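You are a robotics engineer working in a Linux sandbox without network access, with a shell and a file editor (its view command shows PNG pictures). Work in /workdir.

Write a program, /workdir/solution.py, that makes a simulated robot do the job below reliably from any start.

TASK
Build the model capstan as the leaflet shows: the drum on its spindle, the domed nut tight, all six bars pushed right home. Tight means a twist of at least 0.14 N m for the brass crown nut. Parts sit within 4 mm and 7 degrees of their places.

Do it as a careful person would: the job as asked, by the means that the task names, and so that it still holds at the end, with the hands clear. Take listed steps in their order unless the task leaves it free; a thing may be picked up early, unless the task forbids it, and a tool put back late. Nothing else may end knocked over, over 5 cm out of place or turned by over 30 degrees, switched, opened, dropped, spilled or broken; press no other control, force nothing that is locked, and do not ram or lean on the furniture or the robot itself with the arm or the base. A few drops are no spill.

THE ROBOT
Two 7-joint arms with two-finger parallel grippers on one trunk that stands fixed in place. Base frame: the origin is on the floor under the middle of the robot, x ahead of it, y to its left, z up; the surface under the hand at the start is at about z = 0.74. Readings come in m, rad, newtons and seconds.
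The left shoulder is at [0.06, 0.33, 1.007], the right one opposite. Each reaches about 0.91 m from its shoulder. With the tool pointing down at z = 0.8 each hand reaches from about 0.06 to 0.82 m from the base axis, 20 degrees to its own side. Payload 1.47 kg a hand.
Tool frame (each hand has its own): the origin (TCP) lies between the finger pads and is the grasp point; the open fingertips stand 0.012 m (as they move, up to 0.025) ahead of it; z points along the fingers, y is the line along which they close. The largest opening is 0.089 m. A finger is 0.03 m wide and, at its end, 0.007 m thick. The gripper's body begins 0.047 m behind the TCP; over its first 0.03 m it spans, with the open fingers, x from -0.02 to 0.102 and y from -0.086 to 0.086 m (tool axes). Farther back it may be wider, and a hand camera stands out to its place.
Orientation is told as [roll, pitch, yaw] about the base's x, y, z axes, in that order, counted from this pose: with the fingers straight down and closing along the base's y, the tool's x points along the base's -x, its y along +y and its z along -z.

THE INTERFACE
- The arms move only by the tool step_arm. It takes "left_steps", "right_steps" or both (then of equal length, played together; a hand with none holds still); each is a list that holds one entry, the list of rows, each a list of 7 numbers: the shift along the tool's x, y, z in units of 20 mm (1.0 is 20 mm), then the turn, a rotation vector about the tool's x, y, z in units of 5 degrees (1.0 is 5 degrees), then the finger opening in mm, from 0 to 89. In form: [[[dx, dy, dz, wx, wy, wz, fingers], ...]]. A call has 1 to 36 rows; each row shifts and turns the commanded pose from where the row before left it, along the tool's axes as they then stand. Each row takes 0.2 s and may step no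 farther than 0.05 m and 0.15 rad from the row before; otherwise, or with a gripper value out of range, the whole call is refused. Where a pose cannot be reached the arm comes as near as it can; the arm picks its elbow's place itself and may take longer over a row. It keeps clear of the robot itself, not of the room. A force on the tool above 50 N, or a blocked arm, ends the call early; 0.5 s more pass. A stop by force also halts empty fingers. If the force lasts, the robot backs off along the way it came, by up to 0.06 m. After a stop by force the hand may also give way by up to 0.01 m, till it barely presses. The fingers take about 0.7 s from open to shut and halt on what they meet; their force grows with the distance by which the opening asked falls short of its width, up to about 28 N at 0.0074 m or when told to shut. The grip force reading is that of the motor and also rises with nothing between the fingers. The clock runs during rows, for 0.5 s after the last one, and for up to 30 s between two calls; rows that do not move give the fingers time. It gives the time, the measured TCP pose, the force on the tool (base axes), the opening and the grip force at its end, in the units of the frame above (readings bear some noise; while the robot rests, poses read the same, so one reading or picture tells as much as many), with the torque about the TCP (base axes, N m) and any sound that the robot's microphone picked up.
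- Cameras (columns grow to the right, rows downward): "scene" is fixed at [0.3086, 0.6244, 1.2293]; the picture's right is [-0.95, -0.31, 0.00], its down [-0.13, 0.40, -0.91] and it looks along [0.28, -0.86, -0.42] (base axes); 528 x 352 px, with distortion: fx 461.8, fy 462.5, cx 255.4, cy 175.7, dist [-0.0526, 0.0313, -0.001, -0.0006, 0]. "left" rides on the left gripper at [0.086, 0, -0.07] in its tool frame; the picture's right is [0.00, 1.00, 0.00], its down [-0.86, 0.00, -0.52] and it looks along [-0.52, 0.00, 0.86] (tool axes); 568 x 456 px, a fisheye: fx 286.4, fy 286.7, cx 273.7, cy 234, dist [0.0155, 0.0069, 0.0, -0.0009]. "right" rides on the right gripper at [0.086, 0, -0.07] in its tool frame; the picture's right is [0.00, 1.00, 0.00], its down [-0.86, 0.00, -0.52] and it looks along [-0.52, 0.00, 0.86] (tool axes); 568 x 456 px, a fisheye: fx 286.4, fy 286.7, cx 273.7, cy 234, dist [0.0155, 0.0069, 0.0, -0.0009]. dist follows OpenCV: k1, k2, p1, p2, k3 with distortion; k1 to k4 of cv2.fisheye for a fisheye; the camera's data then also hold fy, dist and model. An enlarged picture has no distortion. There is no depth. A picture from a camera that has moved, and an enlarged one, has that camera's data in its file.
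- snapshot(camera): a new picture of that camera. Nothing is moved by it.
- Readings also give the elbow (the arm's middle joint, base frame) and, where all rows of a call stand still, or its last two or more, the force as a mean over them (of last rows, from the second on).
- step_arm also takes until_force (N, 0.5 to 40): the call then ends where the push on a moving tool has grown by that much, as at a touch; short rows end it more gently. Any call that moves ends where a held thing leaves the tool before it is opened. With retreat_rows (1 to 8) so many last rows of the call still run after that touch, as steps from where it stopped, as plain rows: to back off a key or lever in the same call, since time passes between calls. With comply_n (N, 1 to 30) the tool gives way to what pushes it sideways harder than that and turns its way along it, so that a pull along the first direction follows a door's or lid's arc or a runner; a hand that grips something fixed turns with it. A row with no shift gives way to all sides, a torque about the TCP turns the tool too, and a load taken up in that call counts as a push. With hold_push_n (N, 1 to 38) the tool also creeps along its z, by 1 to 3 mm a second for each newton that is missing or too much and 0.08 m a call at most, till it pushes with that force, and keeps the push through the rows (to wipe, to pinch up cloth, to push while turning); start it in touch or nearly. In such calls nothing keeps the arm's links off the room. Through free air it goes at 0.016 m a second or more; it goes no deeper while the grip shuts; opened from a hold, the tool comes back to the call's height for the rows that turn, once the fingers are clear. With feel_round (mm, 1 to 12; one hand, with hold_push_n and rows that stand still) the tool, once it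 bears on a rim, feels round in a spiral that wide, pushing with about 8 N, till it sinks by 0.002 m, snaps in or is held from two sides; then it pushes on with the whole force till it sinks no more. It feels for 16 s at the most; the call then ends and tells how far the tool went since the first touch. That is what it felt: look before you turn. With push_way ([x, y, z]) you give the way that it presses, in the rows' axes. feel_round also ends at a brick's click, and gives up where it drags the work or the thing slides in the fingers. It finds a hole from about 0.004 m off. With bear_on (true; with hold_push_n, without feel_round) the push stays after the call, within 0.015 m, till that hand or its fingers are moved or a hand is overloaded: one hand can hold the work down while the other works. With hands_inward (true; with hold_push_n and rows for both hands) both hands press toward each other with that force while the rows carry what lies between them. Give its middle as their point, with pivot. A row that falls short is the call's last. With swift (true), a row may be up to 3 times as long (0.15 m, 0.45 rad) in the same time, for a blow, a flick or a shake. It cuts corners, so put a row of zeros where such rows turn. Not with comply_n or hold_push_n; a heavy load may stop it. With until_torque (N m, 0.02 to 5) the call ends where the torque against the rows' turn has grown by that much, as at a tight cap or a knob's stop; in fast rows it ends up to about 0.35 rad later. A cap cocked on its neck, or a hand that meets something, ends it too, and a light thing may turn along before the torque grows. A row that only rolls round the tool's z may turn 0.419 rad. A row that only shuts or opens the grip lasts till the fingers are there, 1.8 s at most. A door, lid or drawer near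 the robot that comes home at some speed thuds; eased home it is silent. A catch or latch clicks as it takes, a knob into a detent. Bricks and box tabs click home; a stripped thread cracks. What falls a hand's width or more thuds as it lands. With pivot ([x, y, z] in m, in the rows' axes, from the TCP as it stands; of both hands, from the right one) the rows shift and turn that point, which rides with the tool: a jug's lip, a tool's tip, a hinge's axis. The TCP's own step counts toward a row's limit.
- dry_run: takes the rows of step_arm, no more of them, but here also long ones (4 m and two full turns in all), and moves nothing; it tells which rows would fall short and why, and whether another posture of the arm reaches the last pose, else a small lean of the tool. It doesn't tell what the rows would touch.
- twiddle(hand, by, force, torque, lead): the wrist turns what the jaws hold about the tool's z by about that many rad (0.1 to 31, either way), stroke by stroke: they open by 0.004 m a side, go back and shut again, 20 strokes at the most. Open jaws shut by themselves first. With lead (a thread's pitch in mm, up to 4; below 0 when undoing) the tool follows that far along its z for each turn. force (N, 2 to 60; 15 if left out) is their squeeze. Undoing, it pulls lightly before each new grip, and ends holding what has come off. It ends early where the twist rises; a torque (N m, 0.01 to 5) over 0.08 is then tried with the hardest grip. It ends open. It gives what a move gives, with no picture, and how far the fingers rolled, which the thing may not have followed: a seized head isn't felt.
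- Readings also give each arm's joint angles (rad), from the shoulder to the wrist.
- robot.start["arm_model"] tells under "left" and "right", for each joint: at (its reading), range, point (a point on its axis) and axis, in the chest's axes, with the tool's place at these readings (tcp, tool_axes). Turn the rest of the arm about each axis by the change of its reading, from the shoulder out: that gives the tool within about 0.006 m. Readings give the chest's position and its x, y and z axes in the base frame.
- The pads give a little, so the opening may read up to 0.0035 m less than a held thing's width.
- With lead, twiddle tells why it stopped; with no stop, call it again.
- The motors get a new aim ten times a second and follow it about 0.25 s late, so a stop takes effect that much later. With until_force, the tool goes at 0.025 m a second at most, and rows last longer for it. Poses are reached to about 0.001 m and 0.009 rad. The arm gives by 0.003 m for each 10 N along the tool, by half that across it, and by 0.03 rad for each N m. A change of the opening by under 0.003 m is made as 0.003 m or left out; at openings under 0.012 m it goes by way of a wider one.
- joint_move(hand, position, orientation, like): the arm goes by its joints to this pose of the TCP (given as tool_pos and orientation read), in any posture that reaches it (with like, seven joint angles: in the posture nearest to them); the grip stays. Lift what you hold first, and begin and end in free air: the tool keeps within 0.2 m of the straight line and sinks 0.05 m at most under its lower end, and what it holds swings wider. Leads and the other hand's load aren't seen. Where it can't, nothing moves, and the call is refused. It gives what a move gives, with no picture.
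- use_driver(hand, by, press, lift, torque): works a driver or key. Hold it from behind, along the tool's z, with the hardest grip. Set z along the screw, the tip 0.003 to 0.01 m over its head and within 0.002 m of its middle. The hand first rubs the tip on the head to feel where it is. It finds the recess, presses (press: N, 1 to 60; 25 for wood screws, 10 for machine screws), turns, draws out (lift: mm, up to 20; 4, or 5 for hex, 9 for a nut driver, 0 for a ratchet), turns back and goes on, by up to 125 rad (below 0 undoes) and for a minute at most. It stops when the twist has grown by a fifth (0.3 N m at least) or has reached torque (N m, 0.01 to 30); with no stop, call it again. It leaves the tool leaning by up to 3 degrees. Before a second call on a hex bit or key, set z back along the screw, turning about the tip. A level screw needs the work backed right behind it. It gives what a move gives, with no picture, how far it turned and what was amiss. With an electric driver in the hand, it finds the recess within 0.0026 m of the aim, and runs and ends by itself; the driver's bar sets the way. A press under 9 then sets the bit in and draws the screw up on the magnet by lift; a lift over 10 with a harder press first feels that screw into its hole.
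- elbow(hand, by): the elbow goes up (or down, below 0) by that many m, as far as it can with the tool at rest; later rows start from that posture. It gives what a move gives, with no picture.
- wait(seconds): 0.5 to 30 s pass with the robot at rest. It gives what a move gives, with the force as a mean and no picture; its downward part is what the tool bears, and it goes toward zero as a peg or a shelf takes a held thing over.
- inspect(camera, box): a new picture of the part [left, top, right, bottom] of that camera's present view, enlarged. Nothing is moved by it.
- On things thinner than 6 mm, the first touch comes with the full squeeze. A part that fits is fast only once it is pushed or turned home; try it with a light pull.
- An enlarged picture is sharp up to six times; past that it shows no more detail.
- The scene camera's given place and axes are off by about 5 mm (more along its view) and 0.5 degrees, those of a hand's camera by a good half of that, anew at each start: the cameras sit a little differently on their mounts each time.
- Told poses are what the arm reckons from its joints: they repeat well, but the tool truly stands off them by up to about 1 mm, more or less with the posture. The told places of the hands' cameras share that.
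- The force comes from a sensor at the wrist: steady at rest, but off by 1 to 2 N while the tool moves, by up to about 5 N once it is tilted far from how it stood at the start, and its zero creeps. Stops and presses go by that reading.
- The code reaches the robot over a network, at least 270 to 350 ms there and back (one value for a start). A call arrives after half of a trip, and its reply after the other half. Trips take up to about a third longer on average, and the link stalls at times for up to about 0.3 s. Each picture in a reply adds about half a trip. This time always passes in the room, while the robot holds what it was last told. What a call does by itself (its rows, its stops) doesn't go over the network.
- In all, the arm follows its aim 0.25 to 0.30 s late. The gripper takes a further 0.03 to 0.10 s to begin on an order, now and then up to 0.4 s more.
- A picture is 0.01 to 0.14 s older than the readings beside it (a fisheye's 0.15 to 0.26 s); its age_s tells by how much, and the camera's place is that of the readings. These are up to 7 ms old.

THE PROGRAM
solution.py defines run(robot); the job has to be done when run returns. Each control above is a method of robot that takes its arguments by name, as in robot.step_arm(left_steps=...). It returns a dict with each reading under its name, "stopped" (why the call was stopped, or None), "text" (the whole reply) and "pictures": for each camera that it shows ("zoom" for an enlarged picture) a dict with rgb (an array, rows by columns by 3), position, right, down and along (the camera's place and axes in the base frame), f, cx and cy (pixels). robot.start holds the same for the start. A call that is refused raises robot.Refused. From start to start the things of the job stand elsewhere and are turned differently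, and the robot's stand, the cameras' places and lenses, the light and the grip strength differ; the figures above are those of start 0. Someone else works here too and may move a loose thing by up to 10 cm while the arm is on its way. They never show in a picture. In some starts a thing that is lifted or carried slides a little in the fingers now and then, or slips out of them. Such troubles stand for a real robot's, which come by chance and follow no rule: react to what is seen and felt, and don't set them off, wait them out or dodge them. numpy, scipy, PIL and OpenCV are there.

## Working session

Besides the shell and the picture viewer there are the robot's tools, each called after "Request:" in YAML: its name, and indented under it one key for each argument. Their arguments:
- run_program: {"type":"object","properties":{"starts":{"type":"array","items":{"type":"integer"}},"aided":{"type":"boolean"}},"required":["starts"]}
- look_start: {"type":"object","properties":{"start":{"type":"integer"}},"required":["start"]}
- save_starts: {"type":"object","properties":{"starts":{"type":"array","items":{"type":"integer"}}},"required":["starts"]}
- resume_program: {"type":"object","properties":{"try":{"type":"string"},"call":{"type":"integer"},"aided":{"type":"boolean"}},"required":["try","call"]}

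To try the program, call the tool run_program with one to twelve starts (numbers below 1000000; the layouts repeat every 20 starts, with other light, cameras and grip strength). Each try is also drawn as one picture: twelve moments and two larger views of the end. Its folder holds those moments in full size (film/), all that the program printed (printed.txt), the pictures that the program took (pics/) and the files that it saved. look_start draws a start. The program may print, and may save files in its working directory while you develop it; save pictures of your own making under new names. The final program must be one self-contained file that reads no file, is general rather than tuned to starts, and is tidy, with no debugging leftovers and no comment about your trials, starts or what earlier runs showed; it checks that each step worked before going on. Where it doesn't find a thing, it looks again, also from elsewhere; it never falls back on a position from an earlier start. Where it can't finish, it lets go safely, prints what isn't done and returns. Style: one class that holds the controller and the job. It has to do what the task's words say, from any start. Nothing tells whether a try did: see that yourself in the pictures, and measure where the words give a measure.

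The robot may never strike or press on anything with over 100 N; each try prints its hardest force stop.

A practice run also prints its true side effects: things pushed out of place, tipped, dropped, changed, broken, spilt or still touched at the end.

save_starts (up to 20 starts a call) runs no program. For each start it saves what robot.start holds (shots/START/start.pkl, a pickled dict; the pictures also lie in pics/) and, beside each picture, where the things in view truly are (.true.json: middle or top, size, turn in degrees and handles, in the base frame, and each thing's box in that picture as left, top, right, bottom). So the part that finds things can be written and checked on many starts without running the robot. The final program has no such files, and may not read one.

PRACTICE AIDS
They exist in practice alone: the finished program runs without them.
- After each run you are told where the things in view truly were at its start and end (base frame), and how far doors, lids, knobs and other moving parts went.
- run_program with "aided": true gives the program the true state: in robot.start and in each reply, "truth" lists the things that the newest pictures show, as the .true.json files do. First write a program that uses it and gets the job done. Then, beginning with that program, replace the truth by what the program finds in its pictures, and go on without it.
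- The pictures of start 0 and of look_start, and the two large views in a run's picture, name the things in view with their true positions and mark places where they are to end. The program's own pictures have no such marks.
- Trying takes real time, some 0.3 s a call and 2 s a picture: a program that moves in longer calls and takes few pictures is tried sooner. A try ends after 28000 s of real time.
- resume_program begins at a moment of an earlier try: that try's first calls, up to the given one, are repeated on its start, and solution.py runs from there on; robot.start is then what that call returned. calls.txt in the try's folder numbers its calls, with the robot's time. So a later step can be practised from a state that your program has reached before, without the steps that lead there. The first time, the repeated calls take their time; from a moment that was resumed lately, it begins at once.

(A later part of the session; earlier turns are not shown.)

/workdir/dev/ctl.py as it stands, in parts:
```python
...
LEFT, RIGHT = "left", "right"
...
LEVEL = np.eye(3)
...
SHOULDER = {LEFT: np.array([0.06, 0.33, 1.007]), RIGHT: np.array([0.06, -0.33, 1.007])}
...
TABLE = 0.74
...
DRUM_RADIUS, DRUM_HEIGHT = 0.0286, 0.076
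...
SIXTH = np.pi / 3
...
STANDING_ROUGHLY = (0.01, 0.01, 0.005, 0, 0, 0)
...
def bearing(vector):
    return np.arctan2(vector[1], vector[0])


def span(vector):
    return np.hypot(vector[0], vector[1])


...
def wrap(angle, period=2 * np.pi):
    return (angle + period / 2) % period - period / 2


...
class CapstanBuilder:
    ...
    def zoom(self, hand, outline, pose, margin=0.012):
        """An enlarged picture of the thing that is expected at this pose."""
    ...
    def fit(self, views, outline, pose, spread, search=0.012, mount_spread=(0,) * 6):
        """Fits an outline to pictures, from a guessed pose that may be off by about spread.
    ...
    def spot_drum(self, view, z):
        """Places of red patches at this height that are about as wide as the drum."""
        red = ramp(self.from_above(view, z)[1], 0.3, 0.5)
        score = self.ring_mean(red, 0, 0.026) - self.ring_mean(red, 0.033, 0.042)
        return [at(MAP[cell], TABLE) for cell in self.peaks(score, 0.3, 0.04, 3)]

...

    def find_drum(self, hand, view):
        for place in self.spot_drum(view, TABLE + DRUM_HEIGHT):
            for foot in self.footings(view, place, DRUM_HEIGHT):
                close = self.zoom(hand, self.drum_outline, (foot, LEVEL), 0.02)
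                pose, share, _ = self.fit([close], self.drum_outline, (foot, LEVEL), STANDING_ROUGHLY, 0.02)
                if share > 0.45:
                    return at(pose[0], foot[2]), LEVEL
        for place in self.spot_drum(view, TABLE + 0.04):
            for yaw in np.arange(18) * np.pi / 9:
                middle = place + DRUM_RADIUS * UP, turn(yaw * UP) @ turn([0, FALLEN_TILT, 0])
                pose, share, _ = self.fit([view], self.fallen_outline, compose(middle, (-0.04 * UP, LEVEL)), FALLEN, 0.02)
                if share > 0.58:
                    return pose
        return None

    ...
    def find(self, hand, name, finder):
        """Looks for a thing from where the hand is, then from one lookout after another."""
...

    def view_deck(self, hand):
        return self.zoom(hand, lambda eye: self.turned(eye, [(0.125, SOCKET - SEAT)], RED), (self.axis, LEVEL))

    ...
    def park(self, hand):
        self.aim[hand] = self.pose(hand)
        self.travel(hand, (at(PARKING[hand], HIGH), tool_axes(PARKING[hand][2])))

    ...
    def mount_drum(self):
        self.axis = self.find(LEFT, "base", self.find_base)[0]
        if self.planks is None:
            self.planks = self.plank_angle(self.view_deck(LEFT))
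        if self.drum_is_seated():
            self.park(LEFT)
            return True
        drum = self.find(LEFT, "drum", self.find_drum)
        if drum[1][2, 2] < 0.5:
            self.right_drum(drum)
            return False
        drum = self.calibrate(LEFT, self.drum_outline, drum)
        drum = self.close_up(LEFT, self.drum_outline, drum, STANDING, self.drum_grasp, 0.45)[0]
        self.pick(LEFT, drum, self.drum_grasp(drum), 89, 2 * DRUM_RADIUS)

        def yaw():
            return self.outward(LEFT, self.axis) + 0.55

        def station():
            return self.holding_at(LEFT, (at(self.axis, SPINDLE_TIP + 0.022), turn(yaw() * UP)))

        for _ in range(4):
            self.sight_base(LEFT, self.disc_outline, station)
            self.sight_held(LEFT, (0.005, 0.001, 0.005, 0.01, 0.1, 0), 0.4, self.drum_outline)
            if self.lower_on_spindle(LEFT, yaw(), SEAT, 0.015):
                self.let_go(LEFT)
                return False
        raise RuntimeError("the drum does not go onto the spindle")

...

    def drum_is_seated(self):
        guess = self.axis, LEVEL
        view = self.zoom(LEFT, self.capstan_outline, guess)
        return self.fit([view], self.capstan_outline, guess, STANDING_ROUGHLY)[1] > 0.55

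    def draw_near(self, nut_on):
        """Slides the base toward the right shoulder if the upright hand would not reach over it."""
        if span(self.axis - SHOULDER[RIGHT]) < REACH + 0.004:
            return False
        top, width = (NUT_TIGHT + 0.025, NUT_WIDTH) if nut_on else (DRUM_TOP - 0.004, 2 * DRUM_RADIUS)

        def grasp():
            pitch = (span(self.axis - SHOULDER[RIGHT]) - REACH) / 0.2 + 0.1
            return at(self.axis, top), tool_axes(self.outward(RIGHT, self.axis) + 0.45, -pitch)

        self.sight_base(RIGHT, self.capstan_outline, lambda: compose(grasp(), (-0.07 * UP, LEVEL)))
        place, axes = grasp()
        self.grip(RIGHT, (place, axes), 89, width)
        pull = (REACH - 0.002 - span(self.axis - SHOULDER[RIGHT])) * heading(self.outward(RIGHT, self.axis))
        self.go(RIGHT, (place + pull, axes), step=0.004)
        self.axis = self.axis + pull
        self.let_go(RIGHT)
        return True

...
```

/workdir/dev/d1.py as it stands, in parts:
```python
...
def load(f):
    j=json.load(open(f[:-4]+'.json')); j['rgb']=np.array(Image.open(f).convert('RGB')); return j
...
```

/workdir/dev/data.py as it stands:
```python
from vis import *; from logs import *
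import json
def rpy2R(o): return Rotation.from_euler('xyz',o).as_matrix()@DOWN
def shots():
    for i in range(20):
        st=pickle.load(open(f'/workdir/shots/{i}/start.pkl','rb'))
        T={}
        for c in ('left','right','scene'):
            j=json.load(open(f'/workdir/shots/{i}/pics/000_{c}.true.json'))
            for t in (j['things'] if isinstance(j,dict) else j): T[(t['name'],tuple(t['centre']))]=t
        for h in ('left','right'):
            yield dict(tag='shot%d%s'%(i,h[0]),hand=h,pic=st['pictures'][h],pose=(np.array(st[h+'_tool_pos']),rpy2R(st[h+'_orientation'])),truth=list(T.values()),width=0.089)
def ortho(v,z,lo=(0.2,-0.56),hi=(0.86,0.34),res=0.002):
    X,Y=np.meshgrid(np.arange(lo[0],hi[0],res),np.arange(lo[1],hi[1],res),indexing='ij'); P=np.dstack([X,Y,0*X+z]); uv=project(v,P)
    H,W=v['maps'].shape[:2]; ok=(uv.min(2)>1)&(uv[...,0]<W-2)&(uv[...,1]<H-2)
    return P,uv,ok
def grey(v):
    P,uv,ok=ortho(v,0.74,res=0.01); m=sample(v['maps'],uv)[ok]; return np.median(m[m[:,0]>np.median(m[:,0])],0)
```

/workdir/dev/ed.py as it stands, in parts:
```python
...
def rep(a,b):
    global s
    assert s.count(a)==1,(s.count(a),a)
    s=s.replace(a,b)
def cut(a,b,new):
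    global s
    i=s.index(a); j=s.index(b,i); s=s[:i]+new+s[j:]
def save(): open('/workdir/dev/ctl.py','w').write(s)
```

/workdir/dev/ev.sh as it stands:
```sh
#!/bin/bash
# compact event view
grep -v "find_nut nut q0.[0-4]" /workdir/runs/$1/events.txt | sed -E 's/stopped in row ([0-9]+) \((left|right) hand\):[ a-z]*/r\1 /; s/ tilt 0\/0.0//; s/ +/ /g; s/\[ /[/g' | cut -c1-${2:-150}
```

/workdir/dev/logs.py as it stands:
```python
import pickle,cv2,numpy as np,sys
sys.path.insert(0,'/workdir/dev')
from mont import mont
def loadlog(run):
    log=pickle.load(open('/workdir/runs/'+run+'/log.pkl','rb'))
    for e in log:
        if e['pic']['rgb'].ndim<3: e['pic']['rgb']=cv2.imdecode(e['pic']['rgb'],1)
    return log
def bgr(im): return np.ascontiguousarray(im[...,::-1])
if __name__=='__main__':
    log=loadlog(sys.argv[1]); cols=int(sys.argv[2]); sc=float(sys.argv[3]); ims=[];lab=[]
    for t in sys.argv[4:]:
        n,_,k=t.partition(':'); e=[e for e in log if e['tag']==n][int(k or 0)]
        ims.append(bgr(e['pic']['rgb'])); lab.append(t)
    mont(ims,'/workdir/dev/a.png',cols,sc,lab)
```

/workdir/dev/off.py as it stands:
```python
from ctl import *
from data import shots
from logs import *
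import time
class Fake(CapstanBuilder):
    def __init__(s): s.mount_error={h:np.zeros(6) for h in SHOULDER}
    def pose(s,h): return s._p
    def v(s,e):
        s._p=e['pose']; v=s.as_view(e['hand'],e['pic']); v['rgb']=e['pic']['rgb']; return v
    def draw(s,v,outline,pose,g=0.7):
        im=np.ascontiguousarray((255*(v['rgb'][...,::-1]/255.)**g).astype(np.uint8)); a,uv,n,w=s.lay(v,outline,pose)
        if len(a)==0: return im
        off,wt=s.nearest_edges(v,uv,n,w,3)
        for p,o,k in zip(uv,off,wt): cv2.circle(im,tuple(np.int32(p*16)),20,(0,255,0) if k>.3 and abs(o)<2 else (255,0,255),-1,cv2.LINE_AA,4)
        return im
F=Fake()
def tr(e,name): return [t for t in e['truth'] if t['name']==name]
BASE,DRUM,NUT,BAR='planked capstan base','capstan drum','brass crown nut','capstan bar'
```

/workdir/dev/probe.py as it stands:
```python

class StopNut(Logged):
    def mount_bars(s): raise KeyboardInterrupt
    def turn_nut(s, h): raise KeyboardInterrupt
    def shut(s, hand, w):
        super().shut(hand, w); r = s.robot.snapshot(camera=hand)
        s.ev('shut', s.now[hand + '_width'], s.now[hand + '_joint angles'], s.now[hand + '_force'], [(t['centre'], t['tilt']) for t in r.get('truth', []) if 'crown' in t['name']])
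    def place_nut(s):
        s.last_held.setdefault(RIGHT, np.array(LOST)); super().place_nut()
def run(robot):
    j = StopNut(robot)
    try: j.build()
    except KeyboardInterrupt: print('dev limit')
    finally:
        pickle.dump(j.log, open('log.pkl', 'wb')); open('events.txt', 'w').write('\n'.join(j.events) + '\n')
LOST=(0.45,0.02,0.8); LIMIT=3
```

```bash
cd /workdir; dev/ev.sh 063_start302 | head -50; cat dev/drop.py; cat dev/wrap.py; cat dev/mk.sh
```

```text
 165.5 #3 find_base capstan q0.24 [0.7031 -0.0556 0.7696] err [-1.9 -1. -0.6] 
 165.5 #3 find_base disc q0.65 [0.7026 -0.0554 0.7702] err [-1.4 -0.7 -1.2] 
 165.5 #5 drum_is_seated capstan q0.24 [0.7034 -0.0556 0.7693] err [-2.2 -1.1 -0.3] 
 165.5 #7 find_drum drum q0.11 [0.8176 -0.1741 0.7388] err [-90.6 -140. 29.9] 
 165.5 #8 find_drum drum q0.20 [0.647 -0.0375 0.7662] err [49.5 27.9 2.9] 
 165.5 #9 find_drum drum q0.15 [0.668 -0.0438 0.7431] err [30.1 17.5 25.9] 
 165.5 #10 find_drum drum q0.10 [0.8821 -0.0594 0.7436] err [-176.6 -40.3 25.4] 
 174.4 #12 find_drum drum q0.19 [0.6475 -0.0379 0.7661] err [49. 27.4 3. ] 
 174.4 #13 find_drum drum q0.13 [0.6682 -0.0446 0.7431] err [30. 16.7 26. ] 
 174.4 #14 find_drum drum q0.12 [0.8179 -0.1742 0.739 ] err [-90.9 -140.1 29.7] 
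 181.6 #16 find_drum drum q0.89 [0.7008 -0.0542 0.7694] err [-0.5 0.6 -0.4] 
 194.7 #19 calibrate drum q0.62 [0.7002 -0.0558 0.765 ] err [0.9 -0.7 4. ] [1.1 -0.7 4. -0.1 -0.2 0. ]
 201.3 #20 close_up drum q0.61 [0.7021 -0.0556 0.7651] err [1.3 -0.6 3.9] 
 201.3 straddle [0.702 -0.056 0.831] swing 1.15 room 14.9
 214.7 shut 0.0571 [0.82, 1.087, -0.278, 0.922, -0.389, 1.012, -1.635] [-0.3, 0.4, -0.2] [([0.48, 0.024, 0.753], 90)]
 217.4 > go r7 ; the commanded pose is now the measured one [0.6994, -0.0522, 0.9397] [-0.3, 0.0, -0.5]
 217.4 PROBLEM the part slipped out of the fingers ['mount_drum', 'sight_base', 'travel', 'go', 'follow'] [0.6994, -0.0522, 0.9397] [-0.016, -0.595, 0
 219.1 #22 find_base capstan q0.86 [0.7024 -0.0554 0.7644] err [1.4 -0.2 4.6] 
 219.1 #23 drum_is_seated capstan q0.83 [0.7023 -0.0555 0.7645] err [1.4 -0.3 4.4] 
 234.3 #24 sight_base capstan q0.72 [0.7 -0.0565 0.7693] err [0.4 1. -0.3] 
 234.3 #24 sight_base capstan q0.81 [0.6999 -0.0568 0.7702] err [0.8 1.1 -1.2] 
 246.0 #27 calibrate capstan q0.79 [0.7006 -0.0557 0.769 ] err [-0.1 0.5 -0. ] [-1.3 -0.7 1.1 0.4 0.9 0. ]
 250.7 #28 sight_base capstan q0.81 [0.7005 -0.0559 0.7689] err [-0.1 0.5 0.1] 
 250.7 #29 nut_height dome q0.02 [0.7005 -0.0559 0.8562] err [88.6 -217.1 -111.3] tilt 90/0.0 
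 250.7 #33 find_nut nut q0.60 [0.6219 0.3156 0.7397] err [-285.7 -153.5 5.6] tilt 90/0.0 
 250.7 shine 0.37
 250.7 #34 find_nut nut q0.57 [0.6847 0.3155 0.7395] err [-283. -216.2 5.8] tilt 90/0.0 
 250.7 #35 find_nut nut q0.60 [0.4739 0.0276 0.7423] err [-3.8 6. 2.7] tilt 90/0.0 
 250.7 #35 fit_fallen_nut nut q0.61 [0.4716 0.0294 0.74 ] err [-5.7 8.2 5. ] tilt 90/0.0 
 250.7 #35 fit_fallen_nut nut q0.87 [0.4741 0.0247 0.7527] err [-0.9 5.9 -7.7] tilt 90/90.0 
 250.7 #35 fit_fallen_nut nut q0.65 [0.4752 0.0213 0.7536] err [2.5 4.9 -8.6] tilt 90/90.0 
 250.7 #35 fit_fallen_nut nut q0.51 [0.4779 0.0189 0.7528] err [5. 2.3 -7.8] tilt 90/90.0 
 250.7 #35 fit_fallen_nut nut q0.93 [0.4833 0.0177 0.7538] err [6.4 -3. -8.8] tilt 90/90.0 
 250.7 #35 fit_fallen_nut nut q0.94 [0.4834 0.0178 0.7538] err [6.4 -3.1 -8.8] tilt 90/90.0 
 250.7 #35 fit_fallen_nut nut q0.60 [0.4843 0.0212 0.7525] err [3. -4.1 -7.5] tilt 90/90.0 
 250.7 #35 fit_fallen_nut nut q0.76 [0.4835 0.0242 0.7515] err [-0.1 -3.5 -6.5] tilt 90/90.0 
 250.7 #35 fit_fallen_nut nut q0.57 [0.4847 0.0255 0.7531] err [-1.3 -4.7 -8.1] tilt 90/90.0 
 250.7 #35 fit_fallen_nut nut q0.89 [0.4781 0.0285 0.7531] err [-4.6 1.7 -8.1] tilt 90/90.0 
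 250.7 #35 fit_fallen_nut nut q0.90 [0.4778 0.028 0.7535] err [-4.1 2. -8.5] tilt 90/90.0 
 250.7 #35 fit_fallen_nut nut q0.82 [0.4738 0.0253 0.7521] err [-1.6 6.2 -7.1] tilt 90/90.0 
 260.3 #36 close_up nut q0.39 [0.4801 0.0264 0.74 ] err [-2.3 -0.9 5. ] tilt 90/0.0 
 260.3 #36 fit_fallen_nut nut q0.81 [0.4836 0.0176 0.7516] err [7.3 -1.1 -6.6] tilt 90/90.0 
 260.3 straddle [0.48 0.025 0.767] swing 1.27 room 49.5
 271.1 shut 0.0257 [0.482, 0.56, 0.241, 1.906, -0.204, 0.702, 2.011] [-0.3, 0.0, -0.5] [([0.479, 0.024, 0.753], 89)]
 279.8 > touch r9 [0.4612, 0.0321, 0.7674] [-0.2, 0.2, -0.6]
 294.0 shut 0.0257 [0.979, 0.773, 0.157, 1.738, -1.124, 1.325, 2.525] [0.0, 0.5, 1.1] [([0.462, 0.031, 0.753], 90)]
 301.5 > touch r11 [0.4634, 0.0296, 0.775] [-0.2, 0.1, -0.4]
 312.4 #37 sight_base capstan q0.85 [0.7007 -0.0557 0.769 ] err [-0.3 0.3 0. ] 
 312.4 #38 nut_height dome q0.02 [0.7007 -0.0557 0.8549] err [94.8 -236.2 -115.8] 
 312.4 #40 find_nut nut q0.89 [0.4588 0.0335 0.7396] err [-2.6 2.1 0.4] 

# ------------------------------------------------------------------ practice drops
LIMIT = 14
class Dropper(Logged):
    cutting = False
    def travel(s, hand, pose):
        if hand in s.in_hand and sys._getframe(1).f_code.co_name == 'sight_base':
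            w = s.now[hand + '_width']; name = 'capstan drum' if w > 0.04 else 'brass crown nut' if w > 0.018 else 'capstan bar'
            if DROPS.get(name, 0) > 0 and s.skip.setdefault(name, int(s.rng.integers(SKIP.get(name, 1)))) <= 0:
                DROPS[name] -= 1; s.cutting = name
            elif name in s.skip: s.skip[name] -= 1
        super().travel(hand, pose)
    def follow(s, hand, poses, **feel):
        if not s.cutting: return super().follow(hand, poses, **feel)
        name, s.cutting = s.cutting, False
        way = np.cumsum([np.linalg.norm(b[0] - a[0]) for a, b in zip([s.aim[hand]] + poses, poses)])
        k = max(3, int(np.searchsorted(way, way[-1] * s.rng.uniform(*WHERE))))
        first = max(0, k - 30)
        if first: super().follow(hand, poses[:first])
        rows = []; wide = 1000 * s.now[hand + '_width'] + 6
        for i, pose in enumerate((poses + poses[-1:] * 6)[first:k + 4]):
            shift, spin = compose(invert(s.aim[hand]), pose); s.aim[hand] = pose
            rows.append([*(shift / 0.02).tolist(), *(np.degrees(turn_between(LEVEL, spin)) / 5).tolist(), wide if i + first >= k - 1 else 0.0])
        s.read(s.robot.step_arm(**{hand + '_steps': [rows]})); s.aim[hand] = s.pose(hand); where = s.held(hand)[0]; del s.in_hand[hand]
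        s.read(s.robot.wait(seconds=3)); s.fingers(hand, 0)
        T = []
        for c in ('scene', hand):
            r = s.robot.snapshot(camera=c); T += [t for t in r.get('truth', []) if t['name'] == name and (name != 'capstan bar' or abs(t['centre'][2] - 0.757) > 0.0015 and abs(t['centre'][2] - 0.83) > 0.0015)]
        t = T[0] if T else None
        line = 'DROP %s from %s (%.3f off axis) -> %s' % (name, where.round(3), span(where - s.axis), t and (t['centre'], 'tilt', t['tilt'], 'moved %.3f axis %.3f' % (span(t['centre'] - where), span(t['centre'] - s.axis))))
        s.ev(line); print(line)
        if STOP and (not t or (t['tilt'] > 5 or t['centre'][2] > {'capstan drum': 0.78, 'brass crown nut': 0.75, 'capstan bar': 0.76}[name]) or DROPS[name] == 0 and sum(DROPS.values()) == 0): raise KeyboardInterrupt
        raise RuntimeError('dropped on purpose')
def run(robot):
    j = Dropper(robot); j.skip = {}; j.rng = np.random.default_rng(int(robot.start['pictures']['left']['rgb'].sum()) + SEED)
    try: j.build()
    except KeyboardInterrupt: print('dev limit')
    finally:
        pickle.dump(j.log, open('log.pkl', 'wb')); open('events.txt', 'w').write('\n'.join(j.events) + '\n')


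# ------------------------------------------------------------------ development logging
import pickle, sys, time, traceback
NAMES = {'capstan_outline': ('planked capstan base', SEAT), 'disc_outline': ('planked capstan base', SEAT),
         'drum_outline': ('capstan drum', -0.038), 'nut_outline': ('brass crown nut', -0.008),
         'dome_outline': ('brass crown nut', -0.008), 'top_outline': ('capstan drum', SEAT), 'fallen_outline': ('capstan drum', 0), 'bar_outline': ('capstan bar', 0), 'bar_end_outline': ('capstan bar', 0)}
LIMIT = 4
class Logged(CapstanBuilder):
    def __init__(s, robot):
        s.log = []; s.events = []; s.T = None; s.depth = 0
        for h in SHOULDER:
            if h not in robot.start.get('pictures', {}): robot.start.setdefault('pictures', {})[h] = robot.snapshot(camera=h)['pictures'][h]
        super().__init__(robot)
    def ev(s, *a):
        s.events.append('%6.1f ' % s.now['clock'] + ' '.join(str(x) for x in a))
    def read(s, r):
        super().read(r)
        if 'truth' in r and r.get('pictures'): s.T = r['truth']
        odd = [l for l in r['text'].split('\n') if not l.startswith(('clock', 'left_', 'right_', 'chest')) and 'joints allow' not in l and not r.get('pictures')]
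        if odd:
            h = 'right' if 'right' in r['text'].split('clock')[0] or 'left' not in ' '.join(odd) else 'left'
            s.ev('>', sys._getframe(2).f_code.co_name, ' / '.join(l.replace('the force on the tool changed by as much as was asked; the commanded pose now', '')[:110].split('  l')[0] for l in odd), s.now[h + '_tool_pos'], s.now[h + '_force'])
        return r
    def as_view(s, hand, pic):
        v = super().as_view(hand, pic); p = dict(pic); p['rgb'] = cv2.imencode('.jpg', pic['rgb'], [1, 97, cv2.IMWRITE_JPEG_SAMPLING_FACTOR, cv2.IMWRITE_JPEG_SAMPLING_FACTOR_444])[1]
        v['n'] = len(s.log)
        s.log.append(dict(tag=sys._getframe(2).f_code.co_name + ('W' if 'dist' in pic else ''), hand=hand, pic=p, pose=s.pose(hand), width=s.now[hand + '_width'],
                          joints=s.now[hand + '_joint angles'], elbow=s.now[hand + '_elbow'], truth=s.T, clock=s.now['clock'], error=s.mount_error[hand].copy(), fits=[]))
        return v
    def fit(s, views, outline, pose, spread, *a):
        p, q, e = super().fit(views, outline, pose, spread, *a); name = 'bar_outline' if isinstance(outline, tuple) and len(outline) > 1 else (outline[0] if isinstance(outline, tuple) else outline).__name__; who = sys._getframe(1).f_code.co_name; who = sys._getframe(2).f_code.co_name if who == 'fit_tilted' else who; err = ''
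        if s.T and name in NAMES:
            ts = [t for t in s.T if t['name'] == NAMES[name][0]]; z = NAMES[name][1]
            if ts:
                t = min(ts, key=lambda t: np.linalg.norm(t['centre'] - p[0])); c = np.array(t['centre']); c = at(c, z) if z > 0 else c + z * UP
                if name == 'fallen_outline': c = c - 0.038 * p[1][:, 2]
                err = 'err %s tilt %s/%.1f' % ((views[0]['tool'][1].T @ (p[0] - c) * 1000).round(1), t['tilt'], np.degrees(np.arccos(min(1, abs(p[1][2, 2])))))
        s.log[views[-1]['n']]['fits'].append((name, pose, p, q, spread))
        if who != 'find_bar' and (who != '<listcomp>' and who != 'fit_fallen_nut' or q > 0.5) and (name != 'fallen_outline' or q > 0.5 or who != 'find_drum') and (who != 'survey_bars' or 0.3 < q < 0.9):
            s.ev('#%d' % views[-1]['n'], who, name[:-8], 'q%.2f' % q, p[0].round(4), err, (e * 1000).round(1) if len(a) > 1 else '')
        return p, q, e
    def straddle(s, hand, pose, opening):
        s.ev('straddle', pose[0].round(3), 'swing %.2f' % s.swing(hand, pose), 'room %.1f' % (1000 * s.room(pose, opening))); super().straddle(hand, pose, opening)
    def shine(s, view, nut):
        x = super().shine(view, nut)
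        if view['fisheye'] is None: s.ev('shine %.2f' % x)
        return x
    def socket_angle(s, view, axis):
        a, q = super().socket_angle(view, axis); t = [t for t in s.T or [] if t['name'] == 'capstan drum']
        s.ev('socket q%.2f' % q, 'err %.1f' % np.degrees(wrap(a - np.radians(t[0]['yaw']), SIXTH)) if t else ''); return a, q
    def survey_bars(s):
        b = super().survey_bars(); o = s.outward(RIGHT, s.axis)
        s.ev('BARS', ' '.join('%d:%.1f/%.1f' % (round(np.degrees(wrap(a - o))), r * 1000, l * 1000) for a, r, l in b), 'J', s.now['right_joint angles'][2], 'planks %.0f' % np.degrees(s.planks), ('derr %.1f perr %.1f' % (np.degrees(wrap(b[0][0] - np.radians(s.tr('capstan drum')['yaw']), SIXTH)), np.degrees(wrap(s.planks - np.radians(s.tr('planked capstan base')['yaw']), np.pi)))) if b and s.T else ''); return b
    def unwind(s, hand):
        j = s.now[hand + '_joint angles']; r = super().unwind(hand)
        if r: s.ev('UNWOUND', hand, j)
        return r
    def tr(s, n): return [t for t in s.T if t['name'] == n][0]
    def push_home(s, a):
        p = s.pose(RIGHT)[0]; super().push_home(a); s.ev('pushed %.1f' % (np.linalg.norm(s.pose(RIGHT)[0] - p) * 1000))
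    def sight_held(s, hand, *a):
        old = s.in_hand[hand]; super().sight_held(hand, *a); new = s.in_hand[hand]
        s.ev('held', (new[0] * 1000).round(1), 'slid', ((new[0] - old[0]) * 1000).round(1), np.degrees(turn_between(old[1], new[1])).round(1))
    def recover(s, hand):
        s.ev('PROBLEM', sys.exc_info()[1], [f.name for f in traceback.extract_tb(sys.exc_info()[2])][1:], s.now[hand + '_tool_pos'], s.now[hand + '_orientation'], s.now[hand + '_joint angles'], s.now['text'][:300].split('clock')[0]); super().recover(hand)
        s.depth += 1
        if s.depth >= LIMIT: raise KeyboardInterrupt
def run(robot):
    j = Logged(robot)
    try: j.build()
    except KeyboardInterrupt: print('dev limit')
    finally:
        pickle.dump(j.log, open('log.pkl', 'wb')); open('events.txt', 'w').write('\n'.join(j.events) + '\n')
#!/bin/bash
cd /workdir; cat dev/ctl.py dev/wrap.py $1 > solution.py; python -m pyflakes dev/ctl.py 2>/dev/null; python -c "import solution"
```

```bash
cd /workdir/dev; cat show.py; python show.py 063_start302 3 1 2 3+ 5+ 16+ 22+ 23+
```

```text
import sys
from off import *
# python show.py RUN cols scale n n n ... ; n+ draws fits
log=loadlog(sys.argv[1]); cols=int(sys.argv[2]); sc=float(sys.argv[3]); ims=[];lab=[]
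for t in sys.argv[4:]:
    e=log[int(t.rstrip('+'))]
    if t.endswith('+') and e['fits']:
        F.mount_error[e['hand']]=e['error']; v=F.v(e); name,g,p,q,_=max(e['fits'],key=lambda f:f[3])
        ims.append(F.draw(v,getattr(F,name),p)); lab.append('%s %s q%.2f'%(t,e['tag'],q))
    else:
        ims.append(bgr(e['pic']['rgb'])); lab.append(t+' '+e['tag'])
mont(ims,'/workdir/dev/a.png',cols,sc,lab)
```

View /workdir/dev/a.png

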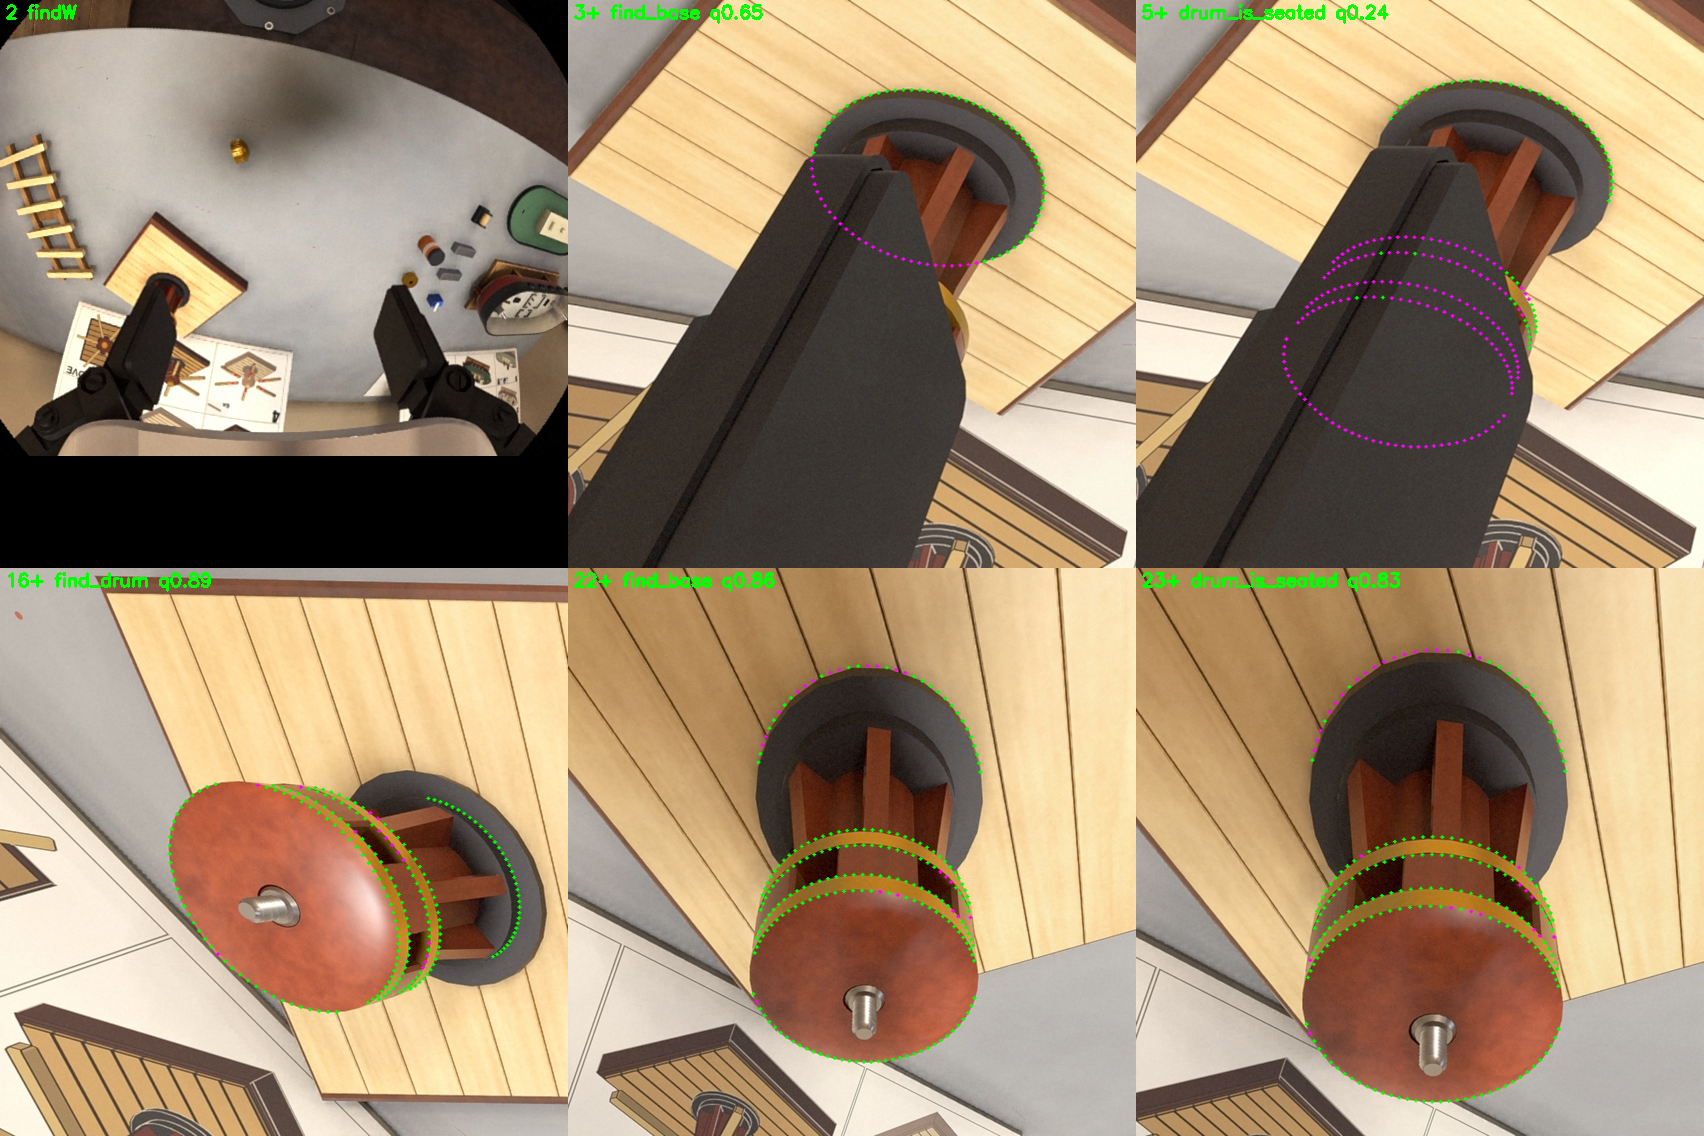

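```bash
cd /workdir/dev; cat ed.py; cat fin.py; cat stats.py; python fin.py 051; ls ../runs | tail -30
```

```text
s=open('/workdir/dev/ctl.py').read()
def rep(a,b):
    global s
    assert s.count(a)==1,(s.count(a),a)
    s=s.replace(a,b)
def cut(a,b,new):
    global s
    i=s.index(a); j=s.index(b,i); s=s[:i]+new+s[j:]
def save(): open('/workdir/dev/ctl.py','w').write(s)
from off import *
import glob,sys
for f in sorted(sum([glob.glob('/workdir/runs/%s_*/log.pkl'%r) for r in sys.argv[1:]],[])):
    e=pickle.load(open(f,'rb'))[-1]
    if not e['truth']: continue
    d=tr(e,DRUM)[0]; R=[]
    for b in tr(e,BAR):
        v=np.array(b['centre'])-d['centre']; a=wrap(bearing(v)-np.radians(d['yaw']),SIXTH)
        R.append((round(span(v)*1000-66,1),round(span(v)*a*1000,1),round(np.degrees(wrap(np.radians(b['yaw']-d['yaw']),SIXTH)))))
    R=np.array(R); print(f.split('/')[-2],'rad',R[:,0],'lat',R[:,1],'yaw',R[:,2].astype(int),'worst %.1f'%np.sqrt(R[:,0]**2+R[:,1]**2+2.3**2).max())
import sys,glob,re,collections,numpy as np
Q=collections.defaultdict(list); ER=collections.defaultdict(list); sh=[]
for f in sorted(sum([glob.glob('/workdir/runs/%s_*/events.txt'%r) for r in sys.argv[1:]],[])):
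    L=open(f).read().split('\n'); name=f.split('/')[-2]; tries=[]; n=0
    for i,l in enumerate(L):
        m=re.match(r'\s*\S+ #\d+ (\w+) (\w+) q(\S+) \[.*?\](?: err \[(.*?)\])?',l)
        if m:
            e=np.array(m[4].split(),float) if m[4] else np.zeros(3)
            good=np.abs(e).max()<12
            Q[m[1],m[2],good].append((float(m[3]),name[4:].replace('start','')))
            if good and float(m[3])>0.4: ER[m[1],m[2]].append(np.abs(e).max())
            if m[1]=='find_nut' and 'shine' in L[i+1]: Q['shine','',good].append((float(L[i+1].split()[-1]),name[9:]))
        if 'socket q' in l: n+=1
        if 'BARS' in l and n: tries.append(n); n=0
    bars=[l for l in L if 'BARS' in l]
    print(name,'tries',tries,'surveys',len(bars),'feel',sum('lower_on' in l for l in L),'rmax',max(re.findall(r', (6\d\.\d)\)',bars[-1]) or [0]) if bars else '',[l.split('PROBLEM')[1].split('[')[0].strip()[:40]+'@'+l.split()[0] for l in L if 'PROBLEM' in l])
for k in sorted(Q):
    v=sorted(Q[k]); print(k,len(v),'low' if k[2] else 'high',(v[:3] if k[2] else v[::-1][:3]),'med %.2f'%v[len(v)//2][0],'maxerr %.1f'%max(ER[k[:2]]) if k[2] and ER[k[:2]] else '')
051_start300 rad [0.3 0.6 0.1 0.3 0.2 0.1] lat [ 0.1 -0.2  0.6  0.1 -1.1  0.6] yaw [ 1  1  0  0 -1  1] worst 2.6
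051_start301 rad [0.2 1.1 0.6 0.2 0.9 0.2] lat [-0.4  0.7  1.5 -1.1 -0.7 -0.4] yaw [-1  0  1 -1  0  0] worst 2.8
051_start302 rad [232.7 208.3 188.8 174.  167.  167.6] lat [ 127.9 -136.5  -91.5  -47.3   -5.6   37. ] yaw [5 0 4 6 1 3] worst 265.5
051_start303 rad [ 0.1  0.4  0.1  0.6 -0.1  0.1] lat [-0.4  1.8  0.5  1.6 -0.5 -0.6] yaw [ 0  2  1  2 -1  0] worst 2.9
051_start304 rad [ 0.5  1.  -0.1  0.4  0.9  1.1] lat [ 1.3  0.3  0.3  1.1 -0.  -2.7] yaw [ 1  1  1  0  0 -2] worst 3.7
051_start305 rad [0.  0.2 0.  1.1 0.6 1.1] lat [-0.3  1.2  0.   1.7  0.3  0.7] yaw [0 1 1 1 1 1] worst 3.1
051_start306 rad [0.6 0.1 0.6 1.1 0.6 0.3] lat [-0.2  1.6  1.5  0.7  2.   0.1] yaw [1 2 1 1 2 0] worst 3.1
051_start307 rad [0.1 0.5 0.1 0.9 1.5 0.2] lat [ 1.9 -1.3  1.9  1.7  1.9  0.3] yaw [ 2 -2  2  2  2  1] worst 3.3
051_start308 rad [0.1 0.1 0.8 0.5 0.9 0.6] lat [ 0.4 -1.8  1.7  2.1  2.1 -0.8] yaw [ 1 -1  2  2  2  0] worst 3.2
051_start309 rad [1.2 0.2 1.2 0.2 0.2 0.5] lat [1.6 1.  1.9 1.  1.3 1.2] yaw [2 0 2 2 2 1] worst 3.2
046_start14
046_start15
046_start8
046_start9
047_start9
048_start11
049_start13
050_start13
051_start300
051_start301
051_start302
051_start303
051_start304
051_start305
051_start306
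051_start307
051_start308
051_start309
052_start302
053_start302
054_start302
055_start302
056_start302
057_start302
058_start302
059_start302
060_start302
061_start302
062_start302
063_start302
```

```bash
cd /workdir; dev/ev.sh 051_start304 220 | tail -40; for s in 305 306 307 308 309; do dev/ev.sh 051_start$s 220 | grep BARS | tail -3; echo; done
```

```text
 623.2 straddle [0.604 -0.321 0.773] swing 1.97 room 41.6
 638.0 #71 sight_base capstan q0.82 [0.6451 -0.1202 0.7691] err [-1.8 -0.4 -0.1] 
 638.0 socket q0.72 err 0.1
 642.0 #72 sight_held bar q0.80 [0.6642 -0.241 0.8336] err [-1. -0.3 -1.6] tilt 1/0.2 
 642.0 held [0.9 0.2 13.9] slid [0.6 0.2 -1.2] [-0. -0.1 0.2]
 651.7 > touch r15 [0.6559, -0.1853, 0.8475] [0.2, -0.7, 0.1]
 661.6 > touch r5 [0.596, -0.1624, 0.8471] [-0.5, -0.2, 0.2]
 661.6 pushed 1.7
 670.5 #73 sight_base top q1.00 [0.6455 -0.1206 0.7691] err [-1.3 -0.1 -0.5] 
 670.5 #74 survey_bars bar_end q0.86 [0.5948 -0.1635 0.8298] err [0.7 -0.5 0.4] tilt 3/3.0 
 670.5 #74 survey_bars bar_end q0.88 [0.6961 -0.0767 0.8298] err [-1.2 -0.6 -0.1] tilt 3/3.0 
 670.5 BARS 21:0.4/0.7 141:1.6/0.0 -159:1.0/-0.2 -99:0.4/-0.1 -39:0.1/-0.2 J -0.215 planks 80 derr 1.8 perr 0.3
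 682.4 #77 close_up bar q0.93 [0.642 -0.3037 0.7577] err [-0.3 -0.2 -0.7] tilt 0/0.2 
 682.4 straddle [0.642 -0.304 0.773] swing 1.98 room 25.9
 697.2 #78 sight_base capstan q0.84 [0.6456 -0.1201 0.7691] err [-1.8 -0.9 -0.1] 
 697.2 socket q0.71 err 0.1
 701.2 #79 sight_held bar q0.83 [0.665 -0.2407 0.8344] err [-0.3 -0. -0.4] tilt 1/0.4 
 701.2 held [-0.6 0.2 14.6] slid [-0. 0.2 -0.5] [0. 0.4 0.2]
 711.3 > touch r16 [0.6568, -0.1862, 0.8483] [0.4, -0.8, -0.1]
 721.1 > touch r5 [0.6351, -0.1864, 0.8481] [-0.1, -0.8, -0.1]
 721.1 pushed 1.0
 728.5 #80 sight_base top q0.99 [0.6455 -0.1202 0.7691] err [-0.9 0.1 -0.3] 
 728.5 #81 survey_bars bar_end q0.78 [0.6358 -0.1866 0.8298] err [-0.1 -0.9 0.2] tilt 3/3.0 
 728.5 BARS 3:0.3/-0.8 63:1.1/0.7 123:1.3/-2.5 -177:1.1/-1.9 -117:0.4/-2.3 -57:-0.1/-2.7 J -0.318 planks 80 derr 0.2 perr 0.3
 733.5 straddle [0.706 -0.167 0.843] swing 2.24 room -25.7
 750.0 #82 sight_base top q1.00 [0.6457 -0.1205 0.7692] err [-0.5 0.1 -0.3] 
 750.0 #83 survey_bars bar_end q0.78 [0.6357 -0.1869 0.8298] err [0.2 -0.7 0.3] tilt 3/3.0 
 750.0 BARS 2:0.4/-0.6 62:1.1/0.7 122:1.4/-1.8 -178:1.4/-2.1 -118:0.8/-2.4 -58:0.3/-2.6 J -0.298 planks 80 derr 0.1 perr 0.3
 757.1 straddle [0.717 -0.092 0.843] swing 3.18 room -25.7
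 779.3 #84 sight_base top q1.00 [0.6455 -0.1203 0.7691] err [-0.8 0.2 -0.4] 
 779.3 #85 survey_bars bar_end q0.74 [0.6355 -0.1868 0.8297] err [-0.1 -0.5 0.2] tilt 3/3.0 
 779.3 BARS 2:0.4/-0.9 62:1.2/0.5 122:1.3/-1.8 -178:1.1/-0.6 -118:0.4/-2.5 -58:0.0/-2.9 J -0.258 planks 80 derr -0.1 perr 0.3
 788.7 straddle [0.656 -0.044 0.843] swing 4.12 room -25.7
 813.6 #86 sight_base top q0.99 [0.6456 -0.12 0.7692] err [-1. -0. -0.5] 
 813.6 #87 survey_bars bar_end q0.74 [0.6353 -0.1865 0.8297] err [-0.4 -0.5 0.1] tilt 3/3.0 
 813.6 BARS 2:0.4/-1.1 62:1.3/0.4 122:1.2/-1.9 -178:1.0/-0.8 -118:0.4/-1.3 -58:0.0/-3.1 J -0.211 planks 80 derr -0.4 perr 0.3
 818.5 straddle [0.581 -0.069 0.844] swing 2.01 room -21.2
 837.8 #88 sight_base top q1.00 [0.6455 -0.1202 0.7692] err [-0.9 0.1 -0.4] 
 837.8 #89 survey_bars bar_end q0.74 [0.635 -0.1866 0.8297] err [-0. -1.1 0.3] tilt 3/3.0 
 837.8 BARS 2:0.4/-0.8 62:1.2/0.6 122:1.3/-1.8 -178:1.2/-0.6 -118:0.7/-1.0 -58:0.3/-1.1 J -0.208 planks 80 derr -0.5 perr 0.3
 943.9 BARS -10:0.1/-0.6 50:0.4/-0.2 110:0.9/-1.0 170:1.6/-0.9 -130:0.6/-2.1 -70:0.0/-2.2 J 0.168 planks 92 derr 0.0 perr -0.1
 977.9 BARS -10:0.2/-0.7 50:0.5/-0.3 110:1.0/-1.0 170:1.7/-0.8 -130:0.8/-1.1 -70:0.1/-2.2 J 0.319 planks 92 derr -0.1 perr -0.1
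 999.5 BARS -10:0.2/-0.6 50:0.5/-0.1 110:0.9/-0.9 170:1.5/-0.9 -130:0.7/-1.2 -70:0.1/-0.7 J 0.321 planks 92 derr -0.2 perr -0.1

 805.5 BARS 32:0.9/0.8 92:1.4/-0.1 152:1.2/-1.0 -148:0.7/-0.1 -88:0.4/-1.6 -28:1.0/-1.4 J -0.162 planks 117 derr 0.3 perr -0.3
 830.0 BARS 32:1.0/0.7 92:1.5/-0.2 152:1.3/-1.1 -148:0.8/-0.2 -88:0.5/-1.3 -28:1.0/-1.5 J -0.15 planks 117 derr 0.1 perr -0.3
 857.1 BARS 32:0.9/0.8 92:1.4/-0.2 152:1.1/-1.2 -148:0.8/-0.3 -88:0.6/-1.3 -28:1.1/-0.6 J -0.154 planks 117 derr 0.1 perr -0.3

 744.6 BARS 6:0.9/-1.1 66:1.1/0.5 126:1.4/-1.3 -174:1.4/-2.4 -114:0.8/-2.6 -54:0.2/-1.2 J 0.042 planks 36 derr -0.0 perr 0.0
 774.3 BARS 6:0.9/-0.9 66:1.2/0.9 126:1.3/-0.9 -174:1.2/-1.2 -114:0.6/-2.3 -54:0.3/-1.0 J 0.049 planks 36 derr 0.2 perr 0.0
 809.2 BARS 6:0.9/-0.8 66:1.1/0.9 126:1.4/-0.9 -174:1.3/-1.1 -114:0.8/-0.9 -54:0.2/-0.8 J 0.093 planks 36 derr 0.2 perr 0.0

 809.5 BARS 12:1.2/0.0 72:1.3/0.5 132:1.2/-0.9 -168:0.9/-0.9 -108:0.8/-1.8 -48:0.6/-2.1 J 0.051 planks 101 derr 0.4 perr -0.6
 846.1 BARS 12:1.1/-0.2 72:1.1/0.3 132:1.2/-1.2 -168:0.9/-1.1 -108:0.7/-1.9 -48:0.5/-2.2 J 0.075 planks 101 derr 0.2 perr -0.6
 871.6 BARS 12:1.0/-0.1 72:1.1/0.5 132:1.1/-0.9 -168:0.8/-0.9 -108:0.7/-1.8 -48:0.5/-1.7 J 0.054 planks 101 derr 0.3 perr -0.6

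 899.7 BARS 19:0.8/-0.9 79:1.0/-0.0 139:1.0/-0.7 -161:0.4/-1.9 -101:0.2/-2.0 -41:0.5/-0.9 J -0.25 planks 167 derr -0.5 perr 0.4
 930.9 BARS 19:0.8/-0.7 79:1.0/0.0 139:1.2/-0.7 -161:0.8/-1.0 -101:0.4/-1.8 -41:0.5/-0.7 J -0.264 planks 167 derr -0.4 perr 0.4
 967.9 BARS 19:0.7/-0.8 79:1.1/-0.0 139:1.3/-0.7 -161:0.8/-0.9 -101:0.4/-0.7 -41:0.5/-0.7 J -0.257 planks 167 derr 0.5 perr 0.4
```

```bash
cd /workdir/dev; cat > t10.py <<'E'
from off import *
log=pickle.load(open('/workdir/runs/%s/log.pkl'%sys.argv[1],'rb'))
for n in range(len(log)-10,len(log)):
    e=log[n]
    if e['tag']!='view_deck': continue
    d=tr(e,DRUM)[0]; o=bearing(np.array(d['centre'])-SHOULDER[RIGHT]); R=[]
    for b in tr(e,BAR):
        v=np.array(b['centre'])-d['centre']; a=wrap(bearing(v)-np.radians(d['yaw']),SIXTH)
        R.append('%d: %.1f/%.1f y%d'%(round(np.degrees(wrap(bearing(-v)-o))),span(v)*1000-66,span(v)*a*1000,round(np.degrees(wrap(np.radians(b['yaw']-d['yaw']),SIXTH)))))
    print(n,d['yaw'],d['centre'],sorted(R,key=lambda r:int(r.split(':')[0])%360))
E
python t10.py 051_start304;  python t10.py 051_start307; ls ../runs/051_start304
```

```text
81 -38.0 [0.646, -0.121, 0.807] ['3: 1.2/0.9 y1', '61: 0.9/-1.7 y-2', '125: 0.6/2.5 y3', '-175: -0.2/2.6 y3', '-115: 0.3/3.2 y3', '-55: 0.0/3.3 y3']
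83 -38.0 [0.646, -0.121, 0.807] ['3: 1.2/0.9 y1', '61: 0.9/-1.7 y-2', '123: 0.4/1.1 y2', '-175: -0.2/2.6 y3', '-115: 0.3/3.2 y3', '-55: 0.6/2.5 y3']
85 -38.0 [0.646, -0.121, 0.807] ['3: 1.2/0.9 y1', '61: 0.9/-1.7 y-2', '123: 0.4/1.1 y1', '-177: -0.1/0.3 y1', '-116: 0.4/2.3 y3', '-55: 0.6/2.5 y3']
87 -38.0 [0.646, -0.121, 0.807] ['3: 1.2/0.9 y1', '61: 0.9/-1.7 y-2', '123: 0.4/1.1 y1', '-177: -0.1/0.3 y1', '-117: 0.5/1.3 y1', '-55: 0.6/2.5 y3']
89 -38.0 [0.646, -0.121, 0.807] ['2: 0.9/-0.0 y0', '60: 1.1/-2.7 y-2', '123: 1.0/0.3 y1', '-177: -0.1/0.3 y1', '-117: 0.5/1.3 y1', '-57: 0.4/1.1 y0']
78 -21.0 [0.58, -0.008, 0.807] ['6: 0.2/-0.9 y0', '65: 0.5/-2.4 y-3', '129: 0.7/2.0 y2', '-172: 0.7/1.3 y2', '-111: 1.1/1.5 y2', '-52: 0.1/0.7 y1']
80 -22.0 [0.58, -0.008, 0.807] ['6: 0.2/0.3 y1', '65: 0.5/-1.3 y-2', '128: 0.1/1.9 y2', '-172: 0.7/2.5 y3', '-111: 1.1/2.7 y3', '-52: 0.1/1.9 y2']
82 -22.0 [0.58, -0.008, 0.807] ['6: 0.2/0.3 y1', '65: 0.5/-1.3 y-2', '128: 0.1/1.9 y2', '-172: 0.7/2.5 y2', '-111: 1.1/2.7 y3', '-52: 0.1/1.9 y2']
84 -22.0 [0.58, -0.008, 0.807] ['6: 0.2/0.3 y1', '65: 0.5/-1.3 y-2', '128: 0.1/1.9 y2', '-172: 1.5/1.9 y2', '-112: 0.9/1.7 y2', '-52: 0.1/1.9 y2']
calls.txt
events.txt
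film
film.png
log.pkl
pics
printed.txt
solution.py
```

```bash
cd /workdir/dev; cp ctl.py ctl_063.py; python - <<'E'
from ed import *
rep('''    def find_drum(self, hand, view):
        for place in self.spot_drum(view, TABLE + DRUM_HEIGHT):
''','''    def find_drum(self, hand, view):
        """The drum seated on the spindle, standing elsewhere or lying on its side."""
        seated = self.axis, LEVEL
        close = self.zoom(hand, self.capstan_outline, seated)
        if self.fit([close], self.capstan_outline, seated, STANDING_ROUGHLY)[1] > 0.55:
            return seated
        for place in self.spot_drum(view, TABLE + DRUM_HEIGHT):
''')
rep('''        if self.drum_is_seated():
            self.park(LEFT)
            return True
        drum = self.find(LEFT, "drum", self.find_drum)
''','''        drum = self.find(LEFT, "drum", self.find_drum)
        if np.allclose(drum[0], self.axis):
            self.park(LEFT)
            return True
''')
cut('    def drum_is_seated(self):','    def draw_near(','')
save()
E
cd /workdir; cat dev/drop.py > dev/probe.py; echo "DROPS={'capstan bar':2}; SKIP={'capstan bar':4}; WHERE=(0.05,1.0); STOP=False; SEED=0; LIMIT=10" >> dev/probe.py; dev/mk.sh dev/probe.py
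```

```text
(no output)
```

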